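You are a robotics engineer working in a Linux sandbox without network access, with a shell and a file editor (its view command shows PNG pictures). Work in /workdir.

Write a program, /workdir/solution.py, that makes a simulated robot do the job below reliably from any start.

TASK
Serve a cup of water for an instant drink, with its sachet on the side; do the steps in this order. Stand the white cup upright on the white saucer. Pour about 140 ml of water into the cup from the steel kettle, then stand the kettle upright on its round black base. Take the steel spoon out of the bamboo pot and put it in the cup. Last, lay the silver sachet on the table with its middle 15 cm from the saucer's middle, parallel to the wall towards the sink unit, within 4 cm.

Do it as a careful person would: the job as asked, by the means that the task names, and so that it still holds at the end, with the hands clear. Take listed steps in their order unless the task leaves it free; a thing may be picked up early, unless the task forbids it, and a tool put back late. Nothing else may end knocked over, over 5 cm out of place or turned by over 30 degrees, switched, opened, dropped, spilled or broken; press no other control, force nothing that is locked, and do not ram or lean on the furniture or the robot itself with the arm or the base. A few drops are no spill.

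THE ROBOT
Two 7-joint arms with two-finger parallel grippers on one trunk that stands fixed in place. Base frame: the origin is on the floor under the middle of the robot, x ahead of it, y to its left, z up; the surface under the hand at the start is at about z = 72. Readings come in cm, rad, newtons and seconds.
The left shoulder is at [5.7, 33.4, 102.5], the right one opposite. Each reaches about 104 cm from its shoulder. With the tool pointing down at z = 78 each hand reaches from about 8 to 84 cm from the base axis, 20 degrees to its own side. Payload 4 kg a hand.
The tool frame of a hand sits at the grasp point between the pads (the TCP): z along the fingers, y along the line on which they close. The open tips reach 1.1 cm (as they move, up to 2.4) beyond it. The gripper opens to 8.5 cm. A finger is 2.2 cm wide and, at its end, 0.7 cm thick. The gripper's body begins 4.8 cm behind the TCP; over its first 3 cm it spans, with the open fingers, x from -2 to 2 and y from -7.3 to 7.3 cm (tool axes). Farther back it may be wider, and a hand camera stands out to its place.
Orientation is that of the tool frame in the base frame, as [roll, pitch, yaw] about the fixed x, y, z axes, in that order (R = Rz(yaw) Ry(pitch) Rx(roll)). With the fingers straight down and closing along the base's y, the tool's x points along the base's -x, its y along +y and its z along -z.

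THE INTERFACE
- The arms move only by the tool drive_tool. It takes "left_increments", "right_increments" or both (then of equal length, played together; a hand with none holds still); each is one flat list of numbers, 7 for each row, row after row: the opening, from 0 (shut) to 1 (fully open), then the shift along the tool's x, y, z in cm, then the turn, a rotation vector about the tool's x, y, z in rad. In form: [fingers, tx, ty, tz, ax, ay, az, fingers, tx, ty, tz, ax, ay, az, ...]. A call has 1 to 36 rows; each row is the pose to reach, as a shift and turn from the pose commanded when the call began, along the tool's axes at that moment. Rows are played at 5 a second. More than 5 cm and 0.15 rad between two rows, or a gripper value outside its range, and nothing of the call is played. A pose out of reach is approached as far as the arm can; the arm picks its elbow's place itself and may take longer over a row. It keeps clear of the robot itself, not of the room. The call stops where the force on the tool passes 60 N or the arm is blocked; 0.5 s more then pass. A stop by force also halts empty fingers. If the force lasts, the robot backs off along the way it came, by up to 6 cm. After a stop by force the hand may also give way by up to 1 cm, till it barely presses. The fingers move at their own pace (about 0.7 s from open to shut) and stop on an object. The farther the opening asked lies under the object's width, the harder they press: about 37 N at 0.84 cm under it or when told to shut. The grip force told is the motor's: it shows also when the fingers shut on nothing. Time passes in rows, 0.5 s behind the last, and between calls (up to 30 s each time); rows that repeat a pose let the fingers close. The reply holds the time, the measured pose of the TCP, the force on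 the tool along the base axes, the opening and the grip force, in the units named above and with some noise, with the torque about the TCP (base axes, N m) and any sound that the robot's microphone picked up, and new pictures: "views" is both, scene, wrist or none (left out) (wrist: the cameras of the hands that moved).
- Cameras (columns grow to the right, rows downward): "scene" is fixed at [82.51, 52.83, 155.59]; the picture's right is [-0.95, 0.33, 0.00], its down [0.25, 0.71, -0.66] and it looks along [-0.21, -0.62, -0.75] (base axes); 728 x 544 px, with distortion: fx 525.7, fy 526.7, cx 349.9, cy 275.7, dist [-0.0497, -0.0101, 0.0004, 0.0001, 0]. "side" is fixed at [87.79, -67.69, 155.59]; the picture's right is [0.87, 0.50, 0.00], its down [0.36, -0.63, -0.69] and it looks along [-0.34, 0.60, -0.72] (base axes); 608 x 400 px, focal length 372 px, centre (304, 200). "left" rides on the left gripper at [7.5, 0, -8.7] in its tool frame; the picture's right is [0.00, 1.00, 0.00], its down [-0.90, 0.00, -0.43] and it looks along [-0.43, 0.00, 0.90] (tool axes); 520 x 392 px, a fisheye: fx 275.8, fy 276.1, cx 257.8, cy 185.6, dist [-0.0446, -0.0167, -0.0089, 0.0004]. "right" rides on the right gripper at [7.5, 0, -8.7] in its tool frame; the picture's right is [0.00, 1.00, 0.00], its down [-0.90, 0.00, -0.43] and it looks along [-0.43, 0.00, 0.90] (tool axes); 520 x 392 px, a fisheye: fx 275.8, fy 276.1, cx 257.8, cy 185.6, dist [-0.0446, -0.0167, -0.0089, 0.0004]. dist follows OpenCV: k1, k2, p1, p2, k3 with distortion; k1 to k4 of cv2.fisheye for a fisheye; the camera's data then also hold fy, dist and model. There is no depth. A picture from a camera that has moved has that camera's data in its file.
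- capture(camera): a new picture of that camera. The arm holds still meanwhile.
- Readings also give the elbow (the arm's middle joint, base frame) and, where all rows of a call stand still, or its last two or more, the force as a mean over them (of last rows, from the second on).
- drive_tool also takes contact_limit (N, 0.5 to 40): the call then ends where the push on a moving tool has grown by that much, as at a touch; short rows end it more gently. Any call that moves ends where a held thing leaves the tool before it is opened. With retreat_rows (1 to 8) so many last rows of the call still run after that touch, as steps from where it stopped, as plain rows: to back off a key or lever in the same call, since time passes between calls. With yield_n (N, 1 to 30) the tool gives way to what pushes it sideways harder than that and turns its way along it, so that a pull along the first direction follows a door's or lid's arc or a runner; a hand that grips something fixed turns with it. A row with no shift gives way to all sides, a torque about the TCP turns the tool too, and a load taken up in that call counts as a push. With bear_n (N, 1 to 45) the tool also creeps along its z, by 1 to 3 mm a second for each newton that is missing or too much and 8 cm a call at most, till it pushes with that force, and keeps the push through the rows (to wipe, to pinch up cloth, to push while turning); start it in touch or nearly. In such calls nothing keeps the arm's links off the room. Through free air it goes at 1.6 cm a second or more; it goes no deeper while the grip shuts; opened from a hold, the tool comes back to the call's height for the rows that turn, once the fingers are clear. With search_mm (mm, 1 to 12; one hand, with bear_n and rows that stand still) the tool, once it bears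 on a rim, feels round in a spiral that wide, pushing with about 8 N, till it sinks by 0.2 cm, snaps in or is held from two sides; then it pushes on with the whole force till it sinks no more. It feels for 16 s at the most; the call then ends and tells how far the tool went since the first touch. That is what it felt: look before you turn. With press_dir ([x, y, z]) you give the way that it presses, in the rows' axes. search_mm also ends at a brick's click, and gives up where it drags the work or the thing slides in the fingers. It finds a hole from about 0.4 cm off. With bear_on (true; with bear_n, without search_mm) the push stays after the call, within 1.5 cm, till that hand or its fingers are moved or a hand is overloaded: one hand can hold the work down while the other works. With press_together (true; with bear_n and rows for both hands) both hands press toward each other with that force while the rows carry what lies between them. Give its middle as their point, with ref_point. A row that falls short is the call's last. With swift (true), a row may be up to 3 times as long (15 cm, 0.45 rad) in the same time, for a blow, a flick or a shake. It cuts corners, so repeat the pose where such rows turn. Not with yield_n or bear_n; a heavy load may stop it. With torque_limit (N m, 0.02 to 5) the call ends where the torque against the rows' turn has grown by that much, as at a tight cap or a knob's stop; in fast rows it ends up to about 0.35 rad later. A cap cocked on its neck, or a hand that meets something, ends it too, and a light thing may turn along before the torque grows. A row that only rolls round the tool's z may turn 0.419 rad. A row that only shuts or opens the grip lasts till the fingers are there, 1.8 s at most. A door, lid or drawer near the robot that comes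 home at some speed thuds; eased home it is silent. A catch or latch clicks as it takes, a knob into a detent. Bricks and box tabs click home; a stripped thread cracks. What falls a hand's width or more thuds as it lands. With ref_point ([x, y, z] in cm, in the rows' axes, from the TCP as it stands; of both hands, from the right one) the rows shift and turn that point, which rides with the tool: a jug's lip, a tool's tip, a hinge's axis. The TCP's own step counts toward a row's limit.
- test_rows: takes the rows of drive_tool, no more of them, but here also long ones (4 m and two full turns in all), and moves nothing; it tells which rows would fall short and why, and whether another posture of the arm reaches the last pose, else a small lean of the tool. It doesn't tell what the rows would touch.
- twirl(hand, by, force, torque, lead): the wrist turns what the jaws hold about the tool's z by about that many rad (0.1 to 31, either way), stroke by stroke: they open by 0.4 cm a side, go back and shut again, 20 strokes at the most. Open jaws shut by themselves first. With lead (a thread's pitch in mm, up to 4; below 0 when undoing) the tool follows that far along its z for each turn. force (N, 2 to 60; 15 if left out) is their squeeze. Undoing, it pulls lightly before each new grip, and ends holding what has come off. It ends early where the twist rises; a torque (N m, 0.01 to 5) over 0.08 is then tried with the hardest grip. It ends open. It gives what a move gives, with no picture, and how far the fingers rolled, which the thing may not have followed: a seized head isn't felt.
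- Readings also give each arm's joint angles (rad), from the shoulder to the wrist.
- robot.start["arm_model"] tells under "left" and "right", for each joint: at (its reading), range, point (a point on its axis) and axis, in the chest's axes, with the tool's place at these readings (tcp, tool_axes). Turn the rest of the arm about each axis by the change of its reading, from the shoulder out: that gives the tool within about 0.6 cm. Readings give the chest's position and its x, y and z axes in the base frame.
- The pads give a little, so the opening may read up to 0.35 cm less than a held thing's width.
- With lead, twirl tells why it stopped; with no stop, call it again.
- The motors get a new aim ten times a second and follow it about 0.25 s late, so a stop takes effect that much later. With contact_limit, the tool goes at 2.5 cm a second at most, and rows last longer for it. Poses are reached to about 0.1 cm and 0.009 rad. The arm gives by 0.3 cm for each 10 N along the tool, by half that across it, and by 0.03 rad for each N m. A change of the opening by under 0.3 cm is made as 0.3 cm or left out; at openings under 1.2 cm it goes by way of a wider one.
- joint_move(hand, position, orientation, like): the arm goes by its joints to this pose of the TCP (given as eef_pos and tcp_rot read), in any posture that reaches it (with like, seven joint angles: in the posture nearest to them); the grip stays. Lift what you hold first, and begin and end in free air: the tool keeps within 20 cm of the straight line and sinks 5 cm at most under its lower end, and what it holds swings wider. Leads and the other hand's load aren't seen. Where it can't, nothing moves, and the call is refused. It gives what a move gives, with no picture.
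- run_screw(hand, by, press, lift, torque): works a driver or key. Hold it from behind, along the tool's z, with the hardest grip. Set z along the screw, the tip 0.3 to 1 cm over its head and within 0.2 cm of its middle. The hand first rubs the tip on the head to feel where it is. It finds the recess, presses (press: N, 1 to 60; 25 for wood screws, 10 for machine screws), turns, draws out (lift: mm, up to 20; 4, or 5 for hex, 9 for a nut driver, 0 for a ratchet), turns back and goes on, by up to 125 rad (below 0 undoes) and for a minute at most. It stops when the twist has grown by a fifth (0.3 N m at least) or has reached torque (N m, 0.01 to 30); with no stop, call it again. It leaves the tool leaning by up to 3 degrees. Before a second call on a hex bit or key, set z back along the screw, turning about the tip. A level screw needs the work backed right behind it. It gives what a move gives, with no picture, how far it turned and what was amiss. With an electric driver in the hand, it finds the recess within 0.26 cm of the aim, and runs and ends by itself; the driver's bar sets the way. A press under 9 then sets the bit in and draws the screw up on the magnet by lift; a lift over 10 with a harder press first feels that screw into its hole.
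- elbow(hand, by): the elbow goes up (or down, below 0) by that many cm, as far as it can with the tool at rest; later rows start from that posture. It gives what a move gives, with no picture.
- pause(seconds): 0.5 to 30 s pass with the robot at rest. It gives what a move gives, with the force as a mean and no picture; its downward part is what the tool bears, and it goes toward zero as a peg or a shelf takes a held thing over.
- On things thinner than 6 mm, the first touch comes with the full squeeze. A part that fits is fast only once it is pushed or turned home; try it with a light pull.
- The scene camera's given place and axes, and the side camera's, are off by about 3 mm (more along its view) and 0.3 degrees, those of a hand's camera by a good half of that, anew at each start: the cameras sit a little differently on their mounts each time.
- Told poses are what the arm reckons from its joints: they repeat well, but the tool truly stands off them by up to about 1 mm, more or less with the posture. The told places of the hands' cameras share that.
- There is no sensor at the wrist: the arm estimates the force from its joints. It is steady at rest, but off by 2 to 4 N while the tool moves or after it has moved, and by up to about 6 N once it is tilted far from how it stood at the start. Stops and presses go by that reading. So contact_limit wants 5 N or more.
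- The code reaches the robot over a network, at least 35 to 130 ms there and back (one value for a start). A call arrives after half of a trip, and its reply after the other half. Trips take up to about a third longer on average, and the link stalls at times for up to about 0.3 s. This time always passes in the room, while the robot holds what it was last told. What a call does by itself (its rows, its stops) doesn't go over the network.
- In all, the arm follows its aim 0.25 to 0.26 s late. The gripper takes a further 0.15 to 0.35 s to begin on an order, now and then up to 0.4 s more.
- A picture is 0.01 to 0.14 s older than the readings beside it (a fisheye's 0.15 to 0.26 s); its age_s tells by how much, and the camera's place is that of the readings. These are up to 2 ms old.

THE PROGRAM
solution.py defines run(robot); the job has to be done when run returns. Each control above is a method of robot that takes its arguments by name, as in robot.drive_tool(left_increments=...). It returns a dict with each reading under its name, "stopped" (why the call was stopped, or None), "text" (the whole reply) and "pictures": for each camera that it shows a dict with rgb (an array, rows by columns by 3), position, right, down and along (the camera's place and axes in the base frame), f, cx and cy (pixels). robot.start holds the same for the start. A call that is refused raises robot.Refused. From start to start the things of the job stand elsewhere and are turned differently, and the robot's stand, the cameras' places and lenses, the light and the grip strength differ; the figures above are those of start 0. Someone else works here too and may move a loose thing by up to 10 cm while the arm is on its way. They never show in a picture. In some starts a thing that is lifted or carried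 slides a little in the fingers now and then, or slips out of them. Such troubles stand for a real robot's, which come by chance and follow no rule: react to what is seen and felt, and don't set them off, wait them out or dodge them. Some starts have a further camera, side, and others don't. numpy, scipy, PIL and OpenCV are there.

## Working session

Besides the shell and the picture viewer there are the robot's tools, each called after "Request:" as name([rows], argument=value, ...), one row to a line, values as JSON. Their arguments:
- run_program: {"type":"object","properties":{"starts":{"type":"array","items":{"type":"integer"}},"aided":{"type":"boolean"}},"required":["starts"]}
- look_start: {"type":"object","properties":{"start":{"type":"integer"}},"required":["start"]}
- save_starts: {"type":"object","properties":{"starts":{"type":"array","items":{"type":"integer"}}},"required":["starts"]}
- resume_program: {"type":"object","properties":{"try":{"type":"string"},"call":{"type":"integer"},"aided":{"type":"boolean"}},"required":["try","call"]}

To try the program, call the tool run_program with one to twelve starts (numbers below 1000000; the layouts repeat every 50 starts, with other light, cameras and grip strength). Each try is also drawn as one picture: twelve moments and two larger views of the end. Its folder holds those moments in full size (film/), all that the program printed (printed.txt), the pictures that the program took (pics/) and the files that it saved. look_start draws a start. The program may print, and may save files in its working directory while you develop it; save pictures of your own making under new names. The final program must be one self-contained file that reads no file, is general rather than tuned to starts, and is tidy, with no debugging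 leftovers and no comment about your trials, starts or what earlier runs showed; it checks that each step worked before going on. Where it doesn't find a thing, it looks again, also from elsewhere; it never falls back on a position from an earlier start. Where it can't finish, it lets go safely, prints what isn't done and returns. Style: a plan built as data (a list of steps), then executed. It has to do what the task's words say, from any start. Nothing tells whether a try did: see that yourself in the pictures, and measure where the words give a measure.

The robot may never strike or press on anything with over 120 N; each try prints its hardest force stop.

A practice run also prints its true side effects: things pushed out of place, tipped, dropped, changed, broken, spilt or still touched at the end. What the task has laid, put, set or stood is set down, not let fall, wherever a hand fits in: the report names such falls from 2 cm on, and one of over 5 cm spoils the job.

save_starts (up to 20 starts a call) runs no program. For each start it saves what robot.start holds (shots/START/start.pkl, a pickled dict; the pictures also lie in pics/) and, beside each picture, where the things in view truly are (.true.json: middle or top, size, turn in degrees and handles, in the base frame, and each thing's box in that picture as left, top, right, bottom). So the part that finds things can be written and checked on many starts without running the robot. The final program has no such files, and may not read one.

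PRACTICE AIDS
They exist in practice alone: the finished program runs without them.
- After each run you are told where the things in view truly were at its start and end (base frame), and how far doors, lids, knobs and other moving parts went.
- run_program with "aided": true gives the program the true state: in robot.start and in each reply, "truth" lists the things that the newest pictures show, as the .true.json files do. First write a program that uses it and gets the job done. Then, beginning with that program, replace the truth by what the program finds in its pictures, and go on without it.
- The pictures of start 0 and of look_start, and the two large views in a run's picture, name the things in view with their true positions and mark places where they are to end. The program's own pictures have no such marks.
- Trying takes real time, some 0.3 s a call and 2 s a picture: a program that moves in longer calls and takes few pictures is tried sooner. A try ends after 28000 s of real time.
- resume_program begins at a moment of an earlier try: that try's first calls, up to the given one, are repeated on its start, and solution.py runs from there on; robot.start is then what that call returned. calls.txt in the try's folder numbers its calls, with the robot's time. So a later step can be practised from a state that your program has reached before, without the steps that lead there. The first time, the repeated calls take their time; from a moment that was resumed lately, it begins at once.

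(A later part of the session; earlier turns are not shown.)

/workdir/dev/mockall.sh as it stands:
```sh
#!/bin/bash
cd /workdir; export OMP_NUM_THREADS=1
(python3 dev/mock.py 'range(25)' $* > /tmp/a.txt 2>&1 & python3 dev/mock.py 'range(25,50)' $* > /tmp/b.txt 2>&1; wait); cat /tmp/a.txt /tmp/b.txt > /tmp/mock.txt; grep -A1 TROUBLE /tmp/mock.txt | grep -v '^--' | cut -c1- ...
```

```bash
# ---------------------------------------------------------------- the job

WATER = 140  # ml
SACHET_ASIDE = np.array([0.0, -15.0, 0.0])  # along the wall, to the robot's right, where the sink unit is


class Job:
    """The steps of the job, and the checks that they worked."""

    def __init__(self, robot):
        self.room, readings = Room(), dict(robot.start)
        self.things = self.room.things
        self.left, self.right = (Hand(robot, name, readings, self.room) for name in ('left', 'right'))
        self.left.other, self.right.other = self.right, self.left
        self.hold, self.stood, self.water = None, None, 0.0

    def use(self, hand):
        """The hand, once the other one is out of its way."""
        hand.other.go_home()
        return hand

    # finding things

    def overview(self, eye):
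        """Pictures of the near and the far part of the table from each hand; eye is where the left camera goes."""
        pictures = []
        for hand, side in ((self.left, 1), (self.right, -1)):
            place = np.multiply(eye, [1, side, 1])
            self.use(hand).asked = OPEN
            for slant in (0.1, 0.6):
                hand.begin([Way(0, [viewing(place, place - UP + np.tan(slant) * toward(0), -toward(0))])])
                pictures.append(hand.look())
        return pictures

    def seek(self, pictures, name):
        for picture in pictures:
            self.room.hide(picture, [other for other in self.things if other != name])
        thing, score = search(pictures, name, self.room.places(1.3))
        if score > 0.45:
            self.things[name] = thing

    def survey(self):
        pictures = self.overview([46.0, 22.0, 122.0])
        self.room.edge, self.room.wall = table_span(pictures)
        for name in ('mug', 'saucer', 'cup', 'base', 'kettle', 'pot', 'sachet'):
            self.seek(pictures, name)
        self.measure(self.right, 'kettle')
        self.room.floor = TABLE
        self.measure(self.use(self.left), 'pot')
        self.measure(self.left, 'leaning spoon', self.things['pot'])

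    def sight(self, picture, name, reach=12, least=0.55):
        """Find the thing near where it is believed to be. Returns how far off that was, or infinity."""
        place, heading = self.things[name]
        top = place[2] + SHAPES[name][0][2]
        self.room.hide(picture, [other for other, thing in self.things.items() if other != name and (
            apart(thing.place, place) > 6 or 'spoon' not in name + other and thing.place[2] + SHAPES[other][0][2] > top)])
        thing, score = search([picture], name, place + spread(np.arange(-reach, reach + 0.1, min(1, reach / 2)), [0])[0])
        if score < least:
            return np.inf
        self.things[name] = thing
        return apart(thing.place, place)

    def measure(self, hand, name, guess=None):
        """Find the thing from close above. If it isn't there, look over the table again, from other places."""
        if guess:
            self.things[name] = guess
        for eye in (None, None, [40.0, 12.0, 124.0], None, [54.0, 30.0, 120.0], None):
            if eye:
                self.things.pop(name, None)
                self.seek(self.overview(eye), name)
            if name in self.things:
                self.use(hand).asked = OPEN
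                hand.begin(views_of(self.things[name].place + min(SHAPES[name][0][2], 12) * UP + 18 * UP * (name == 'kettle'), 24))
                if self.sight(hand.look(), name) < 3:
                    return self.things[name]
        raise Trouble(f'the {name} is not to be found')

    def confirm(self, hand, name):
        """A last look before the fingers go round the thing."""
        believed = self.things[name]
        if self.sight(hand.look(), name, least=0.3) > 1.2:
            raise Trouble(f'the {name} has moved')
        self.things[name] = believed

    # the cup

    def cup_to_saucer(self):
        hand = self.use(self.left)
        saucer, cup = self.measure(hand, 'saucer'), self.measure(hand, 'cup')
        ways = []
        for lift in (4, 18):
            there = pose_of(Thing(on_table(saucer.place, SAUCER_WELL), cup.heading))
            path = [pose_of(cup), raised(pose_of(cup), lift), raised(there, lift), raised(there, 10), there]
            cost = 0.1 * lift + self.room.passage(CUP_BALLS, path, ['cup', 'saucer'])
            for side in np.arange(70, 291, 27.5) * DEG:
                for flip in (0, 1):
                    hold = compose(pose_of(Thing(np.zeros(3), side + np.pi / 2)), pinch([0, -4.45, 6], 0, flip, 0.7, 2.1))
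                    ways.append(Way(cost, [compose(pose, hold) for pose in [raised(path[0], 12)] + path], hold))
        way = hand.begin(ways, near=['cup', 'saucer'], opening=3.5)
        _, take, high, over, lookout, put = way.poses
        hand.follow([raised(take, 6)])
        self.confirm(hand, 'cup')
        hand.follow([raised(take, 4)], opening=3.5)
        hand.enclose(take)
        hand.squeeze(0, 0.3, 1.4)
        hand.follow([high, over, lookout], 2.5)
        self.note('cup')
        self.things['cup'] = Thing(compose(lookout, inverse(way.label))[0], cup.heading)
        if 1.2 < self.sight(hand.look(), 'saucer', least=0.3) < np.inf:
            put = put[0] + self.things['saucer'].place - saucer.place, put[1]
        hand.follow([raised(put, 1.8)], 2.5)
        hand.feel(raised(put, -1), 0.3)
        hand.grip(3)
        hand.follow([raised(hand.aim, 3), raised(hand.aim, 12)], 2)
        self.things['cup'] = Thing(on_table(self.things['saucer'].place, SAUCER_WELL), cup.heading)

    def find_rim(self, picture):
        """Place the cup on its saucer by its rim; False if that isn't in the picture."""
        place, heading = self.things['cup']
        rim, score = search([picture], 'rim', place + spread(np.arange(-4, 4.1, 0.5), [0])[0])
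        self.things['cup'] = Thing(rim.place, heading)
        return score > 0.3

    def cup_is_on_saucer(self):
        saucer = self.measure(self.left, 'saucer')
        return self.find_rim(self.left.look()) and apart(self.things['cup'].place, saucer.place) < 0.8

    # the kettle

    def turn_kettle(self):
        """Turn the kettle where it stands, by the top of its handle, until the right hand can take it from the side."""
        hand = self.use(self.right)
        place, now = self.measure(hand, 'kettle')
        pivot = place - 1.5 * toward(now)

        def turned(by):
            return Thing(pivot + 1.5 * toward(now + by), now + by)

        goals = list(np.arange(120, 241, 10) * DEG) + [now] * int(abs(wrap(now - np.pi)) < 65 * DEG)
        ways = [Way(1.2 * abs(wrap(goal - 185 * DEG)) + 1.5 * (goal != now) + 0.3 * abs(wrap(goal - now)),
                    lift_path(turned(wrap(goal - now))) + pour_path(self.things['cup'].place, heading), wrap(goal - now))
                for goal in goals for heading in POUR_HEADINGS[1::2]]
        ranked = hand.rank(ways, taken='kettle')
        if not ranked:
            raise Trouble('the kettle is out of reach')
        if not ranked[0][1].label:
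            return
        ways = []
        for order, by in enumerate(list(dict.fromkeys(way.label for _, way, _ in ranked if way.label))[:3]):
            for lean in np.array([-20, -10, 0, 12]) * DEG:
                for flip in (0, 1):
                    hold = pinch([10.3, 0, 19.7], lean, flip, 3.3, 2.2)
                    arc = [compose(pose_of(turned(part)), hold) for part in np.linspace(0, by, 13)]
                    ways.append(Way(order + abs(lean), [backed(arc[0], 11)] + arc + [backed(arc[-1], 11)], by))
        way = hand.begin(ways, taken='kettle')
        hand.follow([backed(way.poses[1], 6)])
        self.confirm(hand, 'kettle')
        hand.follow([backed(way.poses[1], 4)], opening=6.5)
        hand.enclose(way.poses[1])
        hand.squeeze(0, 2.4, 4)
        hand.follow(way.poses[2:-1], 2, 0.08)
        hand.grip(6.5)
        hand.follow(way.poses[-1:])
        self.things['kettle'] = turned(way.label)

    def bear(self, rows):
        """Play rows with the kettle in the hand. It rests loosely there, which the robot may take for a loss."""
        while rows:
            stopped = self.right.drive(rows[:36])
            if stopped and 'left the tool' not in stopped:
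                raise Trouble(f'right hand: {stopped}')
            row = int(stopped.split('row ')[1].split()[0]) if stopped else 36
            rows = rows[min(row, max(1, len(rows) - 1)) if stopped else 36:]

    def carry(self, poses, shift, angle):
        """Move the kettle through its poses in the present hold."""
        self.bear(self.right.rows([compose(pose, self.hold) for pose in poses], shift, angle))

    def change_hold(self, kettle, to_pinch):
        """Roll the hand about the finger that the balanced kettle hangs on, from the wedge to the pinch or back."""
        rolls = np.linspace(WEDGE, PINCH, 22)
        openings = np.interp(rolls, ROLLS, ROLL_OPENINGS)
        holds = [(handle_hold(roll, opening), opening) for roll, opening in zip(rolls, openings)]
        holds += [(handle_hold(PINCH, max(opening, HANDLE_WIDTH)), opening) for opening in (3.2, 2.8, 2.4, 2, 1.6, 1.2, 0)]
        holds = holds if to_pinch else holds[::-1]
        self.bear([(compose(kettle, hold), opening) for hold, opening in holds])
        self.hold = holds[-1][0]

    def lift_kettle(self, onward):
        """Wedge the handle and lift the kettle, in a posture from which the arm can follow one of the paths onward."""
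        hand = self.use(self.right)
        self.stood = self.measure(hand, 'kettle')
        ways = [Way(0, lift_path(self.stood) + path) for path in onward]
        beside, inside, seated, tipped, lifted = hand.begin(ways, near=['base'], taken='kettle').poses[1:6]
        hand.follow([beside], opening=OPEN)
        self.note('beside')
        hand.enclose(inside)
        self.hold = handle_hold()
        self.bear(hand.rows([seated], 1, 0.04))
        self.bear(hand.rows([tipped], 0.7, 0.03))
        self.bear(hand.rows([lifted], 1.5, 0.03))
        del self.things['kettle']
        self.note('lift')

    def set_kettle_down(self, spots):
        hand, to_kettle, ways = self.right, inverse(handle_hold()), []
        for spot in spots:
            path = lift_path(spot, LANDING_TILT)[::-1]
            poses = [compose(pose, to_kettle) for pose in [hand.aim] + path[:2]]
            ways.append(Way(self.room.passage(KETTLE_BALLS, poses, ['base', 'saucer', 'sachet']), path, spot))
        way = hand.choose(ways, near=['base', 'sachet'])
        over, tipped, seated, inside, beside, clear = way.poses
        self.bear(hand.rows([over], 2.5, 0.06))
        self.bear(hand.rows([tipped], 1, 0.03))
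        self.bear(hand.rows([seated], 0.7, 0.03))
        self.note('down')
        self.things['kettle'], self.hold = way.label, None
        self.bear(hand.rows([inside, beside], 1, 0.04))
        hand.follow([clear])

    def pour(self):
        hand, cup = self.right, self.things['cup'].place
        self.lift_kettle([pour_path(cup, heading) for heading in POUR_HEADINGS[1::2]])
        tilts, lifted = [CARRY_TILT, 30 * DEG, 45 * DEG, HANGING], compose(hand.aim, inverse(self.hold))
        ways = [Way(0.5 * abs(heading - 200 * DEG) + self.room.passage(
                    KETTLE_BALLS, [lifted] + [pouring(cup, heading, tilt) for tilt in tilts + [STEEPEST]],
                    ['cup', 'saucer', 'sachet']), pour_path(cup, heading), heading) for heading in POUR_HEADINGS]
        heading = hand.choose(ways, near=['cup', 'saucer']).label

        def tilt_to(*angles, pace=0.04):
            self.carry([pouring(cup, heading, angle) for angle in angles], 2, pace)

        tilt_to(*tilts[:2], pace=0.06)
        to_kettle = inverse(self.hold)
        hand.load = np.c_[KETTLE_BALLS[:, :3] @ to_kettle[1].T + to_kettle[0], KETTLE_BALLS[:, 3]]
        self.left.begin([Way(abs(abs(side) - 110 * DEG), [viewing(cup + 16 * toward(heading + side) + 22 * UP, cup + 4 * UP, UP)])
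                         for side in np.r_[-170:-69:20, 70:171:20] * DEG])
        hand.load = np.zeros((0, 4))
        self.left.look()
        tilt_to(*tilts[2:])
        self.change_hold(pouring(cup, heading, HANGING), True)
        self.note('pinch')
        tilt, water = DRY, 0
        tilt_to(tilt, pace=0.02)
        empty = self.left.look()
        self.find_rim(empty)
        seen = self.things['cup'].place
        while water < WATER - 10 and tilt < STEEPEST:
            tilt += DEG * (0.35 if water else 0.7)
            tilt_to(tilt)
            water = max(water, water_in(self.left.look(), empty, seen))
            self.note('%.1f:%.0f' % (tilt / DEG, water), False)
        tilt_to(DRY, pace=0.05)
        hand.wait(0.7)
        self.water = water_in(self.left.look(), empty, seen)
        self.note('rest %.0f' % self.water, False)
        tilt_to(HANGING)
        self.change_hold(pouring(cup, heading, HANGING), False)
        tilt_to(*tilts[2::-1], pace=0.05)
        self.things['cup'] = Thing(cup, self.things['cup'].heading)
        self.left.look()
        self.left.go_home()
        self.set_kettle_down([self.stood])

    def kettle_to_base(self):
        base = on_table(self.measure(self.right, 'base').place, BASE_TOP)
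        spots = [Thing(base, heading) for heading in np.arange(90, 231, 10) * DEG]
        self.lift_kettle([lift_path(spot, LANDING_TILT)[::-1] for spot in spots[::2]])
        self.set_kettle_down(spots)

    def kettle_is_on_base(self):
        return apart(self.measure(self.right, 'kettle').place, self.things['base'].place) < 1.2

    # the spoon

    def spoon_from_pot(self):
        """The spoon stands bowl up. Take it by the bowl and lay it flat, so that it can be taken by the handle."""
        hand = self.use(self.left)
        pot = self.measure(hand, 'pot')
        standing = compose(pose_of(self.measure(hand, 'leaning spoon')), SPOON_IN_POT)
        ways = []
        for place in self.room.free_places(14, pot.place + [-22, 14, 0], 5):
            for heading in np.arange(0, 360, 45) * DEG:
                lying = Thing(place, heading)
                path = [standing, raised(standing, 12), raised(pose_of(lying), 20), pose_of(lying)]
                cost = self.room.passage(SPOON_BALLS, path[1:], ['leaning spoon'])
                for lean in np.array([28, 42]) * DEG:
                    hold = pinch([6, 0, 1.1], lean, 0, 3.6, 0.9)
                    poses = [compose(pose, hold) for pose in path]
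                    ways.append(Way(cost + lean, [backed(poses[0], 9)] + poses, lying))
        way = hand.begin(ways, near=['pot'], taken='leaning spoon', opening=6.5)
        _, take, out, over, put = way.poses
        self.note('pot', hand=hand)
        hand.follow([backed(take, 3)], opening=6.5)
        hand.enclose(take)
        hand.squeeze(0, 2.8, 4.2)
        del self.things['leaning spoon']
        hand.follow([out], 2)
        self.note('out', hand=hand)
        hand.follow([over, raised(put, 2.5)], 2.5)
        self.note('flat', hand=hand)
        hand.feel(put, 0.3)
        hand.grip(5.5)
        hand.follow([raised(hand.aim, 10)])
        self.things['spoon'] = way.label

    def spoon_to_cup(self):
        hand = self.use(self.left)
        self.measure(hand, 'saucer')
        self.find_rim(hand.look())
        cup, lying = self.things['cup'], pose_of(self.measure(hand, 'spoon'))
        ways = []
        for heading in cup.heading + np.arange(45, 316, 30) * DEG:
            resting = compose(pose_of(Thing(cup.place, heading)), SPOON_IN_CUP)
            path = [lying, raised(lying, 14), raised(resting, 9), resting]
            cost = self.room.passage(SPOON_BALLS, path[1:], ['spoon', 'cup', 'saucer'])
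            for lean in np.array([-20, -5]) * DEG:
                for flip in (0, 1):
                    hold = pinch([-3.5, 0, 0.25 + 1.1 * abs(np.sin(lean))], lean, flip, 1, 0)
                    poses = [compose(pose, hold) for pose in path]
                    ways.append(Way(cost, [raised(poses[0], 12)] + poses, heading))
        way = hand.begin(ways, near=['cup', 'saucer'], taken='spoon', opening=3)
        _, take, high, over, put = way.poses
        hand.follow([raised(take, 7)])
        self.confirm(hand, 'spoon')
        hand.follow([raised(take, 2)], opening=3)
        hand.enclose(take)
        hand.squeeze(0, 0.25, 1.8)
        del self.things['spoon']
        hand.follow([high, over], 2.5)
        self.note('held', hand=hand)
        hand.follow([raised(put, 3)], 2)
        hand.feel(put, 0.4)
        self.note('in', hand=hand)
        hand.grip(2.5)
        hand.follow([backed(hand.aim, 10)], 2)
        self.things['stirring spoon'] = Thing(cup.place, way.label)

    def spoon_is_in_cup(self):
        self.left.asked = OPEN
        self.left.begin(views_of(self.things['cup'].place + 8 * UP, 28))
        return self.sight(self.left.look(), 'stirring spoon', 1, 0.4) < np.inf

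    # the sachet

    def move_sachet(self, places):
        """Lay the sachet at one of the places, with whichever hand can."""
        hands = [self.right, self.left][::1 if self.things['sachet'].place[1] < 5 else -1]
        sachet = self.measure(hands[0], 'sachet')
        ways = []
        for order, place in enumerate(places):
            for by in np.array([0, -50, 50, -100, 100]) * DEG:
                lying = Thing(place, sachet.heading + by)
                for lift in (5, 18):
                    path = [pose_of(sachet), raised(pose_of(sachet), lift), raised(pose_of(lying), lift), pose_of(lying)]
                    cost = 0.3 * order + 0.1 * lift + self.room.passage(SACHET_BALLS, path[1:], ['sachet', 'base', 'saucer'])
                    if cost < 3:
                        break
                for lean in np.array([0, -20, 20, -40, 40, -55, 55]) * DEG:
                    for flip in (0, 1):
                        hold = pinch([0, 0, 0.2 + 1.1 * abs(np.sin(lean))], lean, flip, SACHET_WIDTH, 0)
                        poses = [compose(pose, compose(pose_of(Thing(np.zeros(3), np.pi / 2)), hold)) for pose in path]
                        ways.append(Way(cost + 2 * abs(lean), [raised(poses[0], 10)] + poses + [raised(poses[-1], 10)], lying))
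        room = dict(near=['base', 'saucer'], taken='sachet')
        hand = next((hand for hand in hands if self.use(hand).rank(ways, **room)), hands[0])
        way = self.use(hand).begin(ways, **room)
        _, take, high, over, put, clear = way.poses
        hand.follow([raised(take, 6)], opening=OPEN)
        self.confirm(hand, 'sachet')
        hand.follow([raised(take, 2)])
        hand.enclose(take)
        hand.squeeze(SACHET_WIDTH - 0.3, 0, 9)
        self.note('sachet', hand=hand)
        del self.things['sachet']
        hand.follow([high, over, raised(put, 1.5)], 2.5)
        self.note('sachet', hand=hand)
        hand.feel(put, 0.3)
        hand.grip(OPEN)
        hand.follow([clear])
        self.things['sachet'] = way.label
        self.measure(hand, 'sachet')

    @property
    def sachet_place(self):
        return on_table(self.things['saucer'].place + SACHET_ASIDE)

    def clear_base(self):
        """A sachet on or by the base could not be reached once the kettle stands there: move it aside first."""
        if not self.base_is_clear():
            places = self.room.free_places(12, self.things['sachet'].place + [-20, 12, 0], 200, ['sachet'])
            taken = [(self.things['base'].place, 30), (self.sachet_place, 12), (self.things['kettle'].place, 24)]
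            self.move_sachet([place for place in places if all(apart(place, at) > room for at, room in taken)][:6:2])

    def base_is_clear(self):
        return apart(self.things['sachet'].place, self.things['base'].place) > 25

    def sachet_to_place(self):
        self.move_sachet([self.sachet_place])

    def sachet_is_in_place(self):
        return apart(self.things['sachet'].place, self.sachet_place) < 2

E
python3 - <<'E'
p='src/b_arms.py'; s=open(p).read()
s=s.replace('''    def grip(self, opening):
        self.drive([(self.aim, opening)])
''','''    def enclose(self, pose):
        """Bring the open fingers round a thing."""
        if self.feel(pose, 0.8, 8) and np.linalg.norm(self.pose[0] - pose[0]) > 0.5:
            raise Trouble(f'the {self.name} fingers met something')

    def grip(self, opening):
        self.drive([(self.aim, opening)])

    def squeeze(self, opening, thinnest, thickest):
        self.grip(opening)
        if not thinnest < self.opening < thickest:
            raise Trouble(f'the {self.name} fingers closed to {self.opening:.1f} cm')
''')
s=s.replace('''        tries = max(8, 240 // len(ways))''','''        ways = [way for way in ways if np.isfinite(way.cost)]
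        if not ways:
            return []
        tries = max(6, 240 // len(ways))''')
open(p,'w').write(s)

p='dev/hook.py'; s=open(p).read()
a=s.index("class DevJob"); b=s.index("def dev_run(")
s=s[:a]+'''def true_sight(T,name):
    if name=='sachet' and 'drink sachet' in T:
        a=true_thing(T,name); return Thing(a.place+0.6*toward(a.heading+np.pi/2),a.heading)
    if name=='spoon' and name in T: return Thing(on_table(T[name]['centre']),T[name]['yaw']*DEG)
    if name=='leaning spoon' and 'spoon' in T: return Thing(on_table(T['spoon']['centre'])-1.7*toward(T['spoon']['yaw']*DEG),T['spoon']['yaw']*DEG)
    return true_thing(T,name)
class DevJob(Job):
    verbose=True
    def sight(self,picture,name,*a,**k):
        global search
        _s=search; got=[]
        def spy(*x): got.append(_s(*x)); return got[-1]
        search=spy
        try: r=Job.sight(self,picture,name,*a,**k)
        finally: search=_s
        LOG[-1]['tag']=name; LOG[-1]['things']=dict(self.things); t=true_sight(LOG[-1]['truth'],name); b,sc=got[0]
        e=(apart(b.place,t.place),abs(wrap(2*(b.heading-t.heading)))/2/DEG*(name not in ROUND)) if t else (-1,0)
        if sc<0.7 or e[0]>0.6 or e[1]>4 or r>1.5: print('  see#%d %s off %.1f sc %.2f err %.1f %.0f'%(len(LOG)-1,name,r,sc,*e))
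        return r
    def note(self,tag,shoot=True,hand=None):
        if not self.verbose: return
        h=hand or (self.left if tag=='cup' else self.right); TAG[0]=tag
        if shoot: h.call('capture',camera=h.name)
        LOG[-1]['tag']=tag; LOG[-1]['things']=dict(self.things); T=LOG[-1]['truth']
        if hand or tag=='cup':
            a=T.get({'cup':'cup','sachet':'drink sachet'}.get(tag,'spoon'))
            if a: print('  %s in tool %s tilt %d z %s g%.2f/%.0f'%(tag,compose(inverse(h.pose),(np.array(a['centre'])-1.35*(tag=='cup')*toward(a['yaw']*DEG),np.eye(3)))[0].round(1),a['tilt'],a['foot_top_z'],h.opening,h.read('gripper_force')))
            return
        k=true_kettle(T) if 'electric kettle' in T else None
        if ':' in tag and tag[-2:]==':0' or k is None or tag=='beside': return
        if ':' in tag: print(tag+'/%.1f'%(np.arccos(k[1][2,2])/DEG),end=' '); return
        want=compose(h.aim,inverse(self.hold)); e=turn_vector(want[1].T@k[1])/DEG
        tilt=np.arccos(k[1][2,2])/DEG; d=compose(k,(SPOUT,np.eye(3)))[0]-compose(want,(SPOUT,np.eye(3)))[0]
        print('  %s tilt %.1f r%.0f t%.1f y%.0f sp %s g%.1f/%.0f Fz%.0f'%(tag,tilt,e[0],-e[1],e[2],d.round(1),h.opening,h.read('gripper_force'),h.read('force')[2]))
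    def dump(self):
        hand=self.use(self.left); cup=self.things['cup']; ways=[]
        for side in cup.heading + np.arange(70, 291, 27.5) * DEG:
            for flip in (0,1):
                take=compose(pose_of(Thing(cup.place, side + np.pi / 2)), pinch([0, -4.45, 6], 0, flip, 0.7, 2.1))
                for sg in (1,-1):
                    ways.append(Way(0,[raised(take,12),take,raised(take,18),(take[0]+18*UP,turn(sg*115*DEG*toward(side+np.pi/2))@take[1])]))
        w=hand.begin(ways,near=['cup','saucer'],opening=3.5).poses
        hand.follow([w[1]],1.5,opening=3.5); hand.grip(0); hand.follow(w[2:],1.5,0.06); hand.wait(3)
'''+s[b:]
s=s.replace("            TAG[0]=s; getattr(job,s)()\n","            TAG[0]=s; r=getattr(job,s)()\n            if r is not None and not r: print(s,r)\n")
open(p,'w').write(s)

p='dev/mock.py'; s=open(p).read()
s=s.replace("Hand.look=lambda s:None\n",'''Hand.look=lambda s:None
Hand.squeeze=lambda s,o,*a:s.grip(o)
class MockJob(DevJob):
    def survey(self):
        T=truth(self.left.robot.start); t=T['pale worktable top']; t=np.array(t.get('top',t.get('centre')))
        self.overview([46.0,22.0,122.0])
        for n in ('cup','saucer','kettle','base','sachet','leaning spoon'): self.things[n]=true_sight(T,n)
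        self.things['pot']=Thing(t+[2.3,29,0]); self.things['mug']=Thing(t+[15.3,-38,0]); self.things['leaning spoon']=Thing(t+[2.3,29,0],142*DEG)
        self.room.wall=t[0]+36.75; self.room.edge=t[0]-36.75
        self.measure(self.right,'kettle'); self.room.floor=TABLE; self.measure(self.use(self.left),'pot')
    def sight(self,*a,**k): return 0
    def find_rim(self,p): return True
''')
s=s.replace("dev_run(m,sys.argv[2:])","dev_run(m,sys.argv[2:],MockJob)")
open(p,'w').write(s)
E
cat > dev/vtest.py <<'E'
exec(open('dev/env.py').read())
from collections import defaultdict
S=defaultdict(list)
for s in (102,107,116,122,126,134,140,113,128,136,144,105):
    L=logs(f'022_start{s}'); D,t=true_all(shots(s%50)[1]); D['leaning spoon']=Thing(D['pot'].place,142*DEG)
    over=[pic_of(l) for l in L if l['tag']=='over']; t0=time.process_time()
    job=Job.__new__(Job); job.room=Room(); job.things=job.room.things
    job.room.edge,job.room.wall=table_span(over); out='%d'%s
    _s=search
    def spy(*a):
        global last; last=_s(*a); return last
    search=spy
    for n in ('mug', 'saucer', 'cup', 'base', 'kettle', 'pot', 'sachet'):
        job.seek(over,n); out+=' %s %.1f/%.2f'%(n[:3],apart(last[0].place,D[n].place),last[1])
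    job.things['leaning spoon']=job.things['pot']
    for n in D:
        for l in L:
            if l['tag']=={'leaning spoon':'pot'}.get(n,n):
                job.sight(pic_of(l),n); b,sc=last; dh=wrap(b.heading-D[n].heading) if n not in ROUND else 0
                S[n].append([*(b.place-D[n].place)[:2],(wrap(2*dh)/2 if n=='sachet' else dh)/DEG,sc])
    search=_s
    print(out,'cpu %.1f'%(time.process_time()-t0))
for n,v in S.items():
    v=np.array(v); print(n,'mean',v.mean(0),'sd',v.std(0),'max',np.abs(v).max(0)[:3],'min score %.2f'%v[:,3].min())
E
OMP_NUM_THREADS=1 python3 dev/vtest.py
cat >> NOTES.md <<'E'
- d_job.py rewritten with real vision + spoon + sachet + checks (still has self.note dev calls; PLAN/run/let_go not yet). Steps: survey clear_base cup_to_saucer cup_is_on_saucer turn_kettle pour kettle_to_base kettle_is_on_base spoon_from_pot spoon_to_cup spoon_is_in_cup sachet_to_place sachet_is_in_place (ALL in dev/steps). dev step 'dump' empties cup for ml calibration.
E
echo "survey clear_base cup_to_saucer cup_is_on_saucer turn_kettle pour kettle_to_base kettle_is_on_base spoon_from_pot spoon_to_cup spoon_is_in_cup sachet_to_place sachet_is_in_place" > dev/steps
```

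```text
102 mug 1.9/0.97 sau 0.4/0.83 cup 0.1/0.89 bas 0.6/0.93 ket 0.2/0.83 pot 0.1/1.50 sac 0.5/1.47 cpu 0.9
107 mug 1.9/1.33 sau 0.2/1.06 cup 0.2/0.86 bas 0.2/1.39 ket 0.3/0.81 pot 0.1/1.83 sac 0.2/1.12 cpu 0.8
116 mug 1.5/1.18 sau 0.6/1.26 cup 0.3/1.15 bas 0.1/0.79 ket 0.4/0.81 pot 0.5/1.50 sac 0.1/1.22 cpu 0.8
122 mug 2.1/1.34 sau 0.4/1.10 cup 0.3/0.96 bas 0.0/1.16 ket 0.1/0.81 pot 0.2/1.84 sac 0.4/1.26 cpu 0.8
126 mug 1.5/1.16 sau 0.2/1.82 cup 0.3/0.84 bas 0.5/0.98 ket 0.7/0.88 pot 0.4/1.54 sac 0.3/1.08 cpu 0.8
134 mug 1.8/1.22 sau 0.2/1.71 cup 0.3/1.12 bas 0.5/0.95 ket 0.4/0.88 pot 0.3/1.56 sac 0.3/1.40 cpu 0.9
140 mug 1.5/1.09 sau 0.1/1.61 cup 0.1/1.16 bas 0.2/0.97 ket 0.5/1.06 pot 0.2/1.55 sac 0.6/0.85 cpu 0.9
113 mug 1.8/1.40 sau 0.2/1.60 cup 0.1/1.01 bas 0.4/1.12 ket 0.5/1.01 pot 0.3/1.51 sac 0.2/1.48 cpu 0.8
128 mug 1.7/1.16 sau 0.2/1.42 cup 0.2/1.12 bas 0.4/1.08 ket 0.0/0.88 pot 0.1/1.55 sac 0.1/1.38 cpu 0.9
136 mug 1.3/1.06 sau 0.6/1.61 cup 0.5/1.18 bas 0.4/0.93 ket 0.6/0.91 pot 0.7/1.54 sac 0.7/1.25 cpu 0.8
144 mug 1.6/1.18 sau 0.2/1.55 cup 0.2/1.23 bas 0.6/0.80 ket 0.3/0.69 pot 0.2/1.57 sac 0.2/1.20 cpu 0.8
105 mug 1.6/1.03 sau 0.1/1.83 cup 0.0/1.35 bas 0.4/1.06 ket 0.1/0.85 pot 0.3/1.60 sac 0.2/1.14 cpu 0.9
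saucer mean [-0.01 -0.09  0.    0.99] sd [0.1  0.14 0.   0.03] max [0.19 0.46 0.  ] min score 0.90
cup mean [-0.04 -0.06  0.06  0.94] sd [0.09 0.14 1.08 0.03] max [0.26 0.42 2.7 ] min score 0.88
kettle mean [-0.15  0.    0.08  0.89] sd [0.2  0.19 0.57 0.02] max [0.52 0.41 1.  ] min score 0.85
base mean [0.04 0.11 0.   0.9 ] sd [0.14 0.12 0.   0.06] max [0.25 0.39 0.  ] min score 0.84
sachet mean [-0.03  0.13 -0.02  0.93] sd [0.12 0.12 0.31 0.03] max [0.3  0.34 0.53] min score 0.84
pot mean [-0.02 -0.02  0.    0.89] sd [0.12 0.12 0.   0.02] max [0.27 0.25 0.  ] min score 0.85
leaning spoon mean [-0.01  0.02 -0.72  0.78] sd [0.12 0.11 0.48 0.06] max [0.29 0.2  2.07] min score 0.69
```

```bash
cd /workdir && N=40 dev/mockall.sh $(cat dev/steps)
```

```text
3: TROUBLE in clear_base the right arm finds no clear way
sim 55 (jm 23) cpu 5 kettle -133
4: 137 210 197 TROUBLE in sachet_to_place the right arm finds no clear way
sim 307 (jm 52) cpu 7 kettle 140
5: 126 200 TROUBLE in spoon_to_cup the left arm finds no clear way
sim 282 (jm 65) cpu 5 kettle 160
6: -127 220 TROUBLE in spoon_to_cup the left arm finds no clear way
sim 314 (jm 56) cpu 8 kettle 120
7: 136 240 TROUBLE in spoon_from_pot the left arm finds no clear way
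sim 256 (jm 37) cpu 9 kettle 170
8: 170 200 TROUBLE in spoon_to_cup the left arm finds no clear way
sim 276 (jm 39) cpu 6 kettle 150
9: -136 210 TROUBLE in spoon_to_cup the left arm finds no clear way
sim 276 (jm 45) cpu 6 kettle 140
12: 210 TROUBLE in spoon_to_cup the left arm finds no clear way
sim 303 (jm 46) cpu 10 kettle 120
13: 200 260 TROUBLE in sachet_to_place the right arm finds no clear way
sim 281 (jm 41) cpu 6 kettle 160
15: -159 210 TROUBLE in spoon_to_cup the left arm finds no clear way
sim 285 (jm 50) cpu 5 kettle 140
16: -155 200 TROUBLE in spoon_to_cup the left arm finds no clear way
sim 324 (jm 60) cpu 8 kettle 140
17: -80 200 TROUBLE in spoon_to_cup the left arm finds no clear way
sim 305 (jm 49) cpu 8 kettle 170
19: TROUBLE in clear_base the right arm finds no clear way
sim 60 (jm 30) cpu 3 kettle -169
20: -67 210 232 TROUBLE in sachet_to_place the right arm finds no clear way
sim 318 (jm 67) cpu 7 kettle 140
21: TROUBLE in clear_base the left arm finds no clear way
sim 47 (jm 27) cpu 3 kettle 132
22: -41 230 TROUBLE in spoon_from_pot the left arm finds no clear way
sim 285 (jm 49) cpu 8 kettle 120
25: -146 220 TROUBLE in spoon_to_cup the left arm finds no clear way
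sim 265 (jm 50) cpu 6 kettle 160
26: TROUBLE in clear_base the right arm finds no clear way
sim 54 (jm 24) cpu 4 kettle -106
27: 210 TROUBLE in spoon_to_cup the left arm finds no clear way
sim 263 (jm 58) cpu 5 kettle 120
28: 91 200 392 TROUBLE in sachet_to_place the left arm finds no clear way
sim 312 (jm 65) cpu 7 kettle 130
bad [3, 4, 5, 6, 7, 8, 9, 12, 13, 15, 16, 17, 19, 20, 21, 22]
bad [25, 26, 27, 28, 29, 32, 33, 35, 36, 37, 38, 39, 40, 41, 42, 43, 44, 47, 48, 49]
mean sim 274.68 max 369
```

```bash
cd /workdir && ls -la . src dev && wc -l src/* dev/*.py
```

```text
.:
total 80
drwxr-xr-x  8 agent agent  4096 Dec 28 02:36 .
drwxr-xr-x 22 root  root   4096 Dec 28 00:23 ..
drwxr-xr-x  2 agent agent  4096 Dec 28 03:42 dev
drwxr-xr-x  2 agent agent  4096 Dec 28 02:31 pics
drwxr-xr-x 41 agent agent  4096 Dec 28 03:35 runs
drwxr-xr-x 62 agent agent  4096 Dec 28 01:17 shots
-rw-r--r--  1 agent agent 40551 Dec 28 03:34 solution.py
drwxr-xr-x  2 agent agent  4096 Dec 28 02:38 src
drwxr-xr-x  3 agent agent  4096 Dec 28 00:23 start0

dev:
total 132
drwxr-xr-x 2 agent agent 4096 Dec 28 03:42 .
drwxr-xr-x 8 agent agent 4096 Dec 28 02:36 ..
-rwxr-xr-x 1 agent agent  257 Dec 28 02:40 build.sh
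-rw-r--r-- 1 agent agent 1804 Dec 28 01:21 cam.py
-rw-r--r-- 1 agent agent 1607 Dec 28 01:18 e1.py
-rw-r--r-- 1 agent agent 2294 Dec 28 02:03 e10.py
-rw-r--r-- 1 agent agent 2579 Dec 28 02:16 e11.py
-rw-r--r-- 1 agent agent 1027 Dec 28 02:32 e12.py
-rw-r--r-- 1 agent agent 2193 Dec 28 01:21 e2.py
-rw-r--r-- 1 agent agent 1617 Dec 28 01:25 e3.py
-rw-r--r-- 1 agent agent 1840 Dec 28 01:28 e4.py
-rw-r--r-- 1 agent agent 2809 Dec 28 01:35 e5.py
-rw-r--r-- 1 agent agent 1305 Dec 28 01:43 e6.py
-rw-r--r-- 1 agent agent 1864 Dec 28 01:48 e7.py
-rw-r--r-- 1 agent agent  186 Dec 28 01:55 e8.py
-rw-r--r-- 1 agent agent 1577 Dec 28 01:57 e9.py
-rw-r--r-- 1 agent agent 1764 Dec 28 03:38 env.py
-rw-r--r-- 1 agent agent 5328 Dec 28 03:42 hook.py
-rw-r--r-- 1 agent agent  951 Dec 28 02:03 kin.py
-rw-r--r-- 1 agent agent 5731 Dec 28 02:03 lib.py
-rw-r--r-- 1 agent agent 3470 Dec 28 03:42 mock.py
-rwxr-xr-x 1 agent agent  428 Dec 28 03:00 mockall.sh
-rw-r--r-- 1 agent agent  578 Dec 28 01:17 mont.py
-rw-r--r-- 1 agent agent  723 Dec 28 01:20 sheet.py
-rw-r--r-- 1 agent agent  178 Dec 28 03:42 steps
-rw-r--r-- 1 agent agent  742 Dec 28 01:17 summ.py
-rw-r--r-- 1 agent agent  820 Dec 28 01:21 t1.py
-rw-r--r-- 1 agent agent  580 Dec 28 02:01 t2.py
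-rw-r--r-- 1 agent agent  794 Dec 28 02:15 t3.py
-rw-r--r-- 1 agent agent 1282 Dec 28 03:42 vtest.py
-rw-r--r-- 1 agent agent 1498 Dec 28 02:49 x1.py

src:
total 68
drwxr-xr-x 2 agent agent  4096 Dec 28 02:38 .
drwxr-xr-x 8 agent agent  4096 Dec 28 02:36 ..
-rw-r--r-- 1 agent agent  1984 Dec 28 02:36 a_geometry.py
-rw-r--r-- 1 agent agent 14623 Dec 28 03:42 b_arms.py
-rw-r--r-- 1 agent agent 10600 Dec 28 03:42 c_vision.py
-rw-r--r-- 1 agent agent 27853 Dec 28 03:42 d_job.py
    84 src/a_geometry.py
   286 src/b_arms.py
   180 src/c_vision.py
   553 src/d_job.py
    34 dev/cam.py
    33 dev/e1.py
    42 dev/e10.py
    53 dev/e11.py
    16 dev/e12.py
    35 dev/e2.py
    29 dev/e3.py
    30 dev/e4.py
    47 dev/e5.py
    25 dev/e6.py
    37 dev/e7.py
     4 dev/e8.py
    27 dev/e9.py
    29 dev/env.py
    89 dev/hook.py
    16 dev/kin.py
   103 dev/lib.py
    60 dev/mock.py
    13 dev/mont.py
    14 dev/sheet.py
    11 dev/summ.py
    14 dev/t1.py
    10 dev/t2.py
    18 dev/t3.py
    24 dev/vtest.py
    26 dev/x1.py
  1942 total
```

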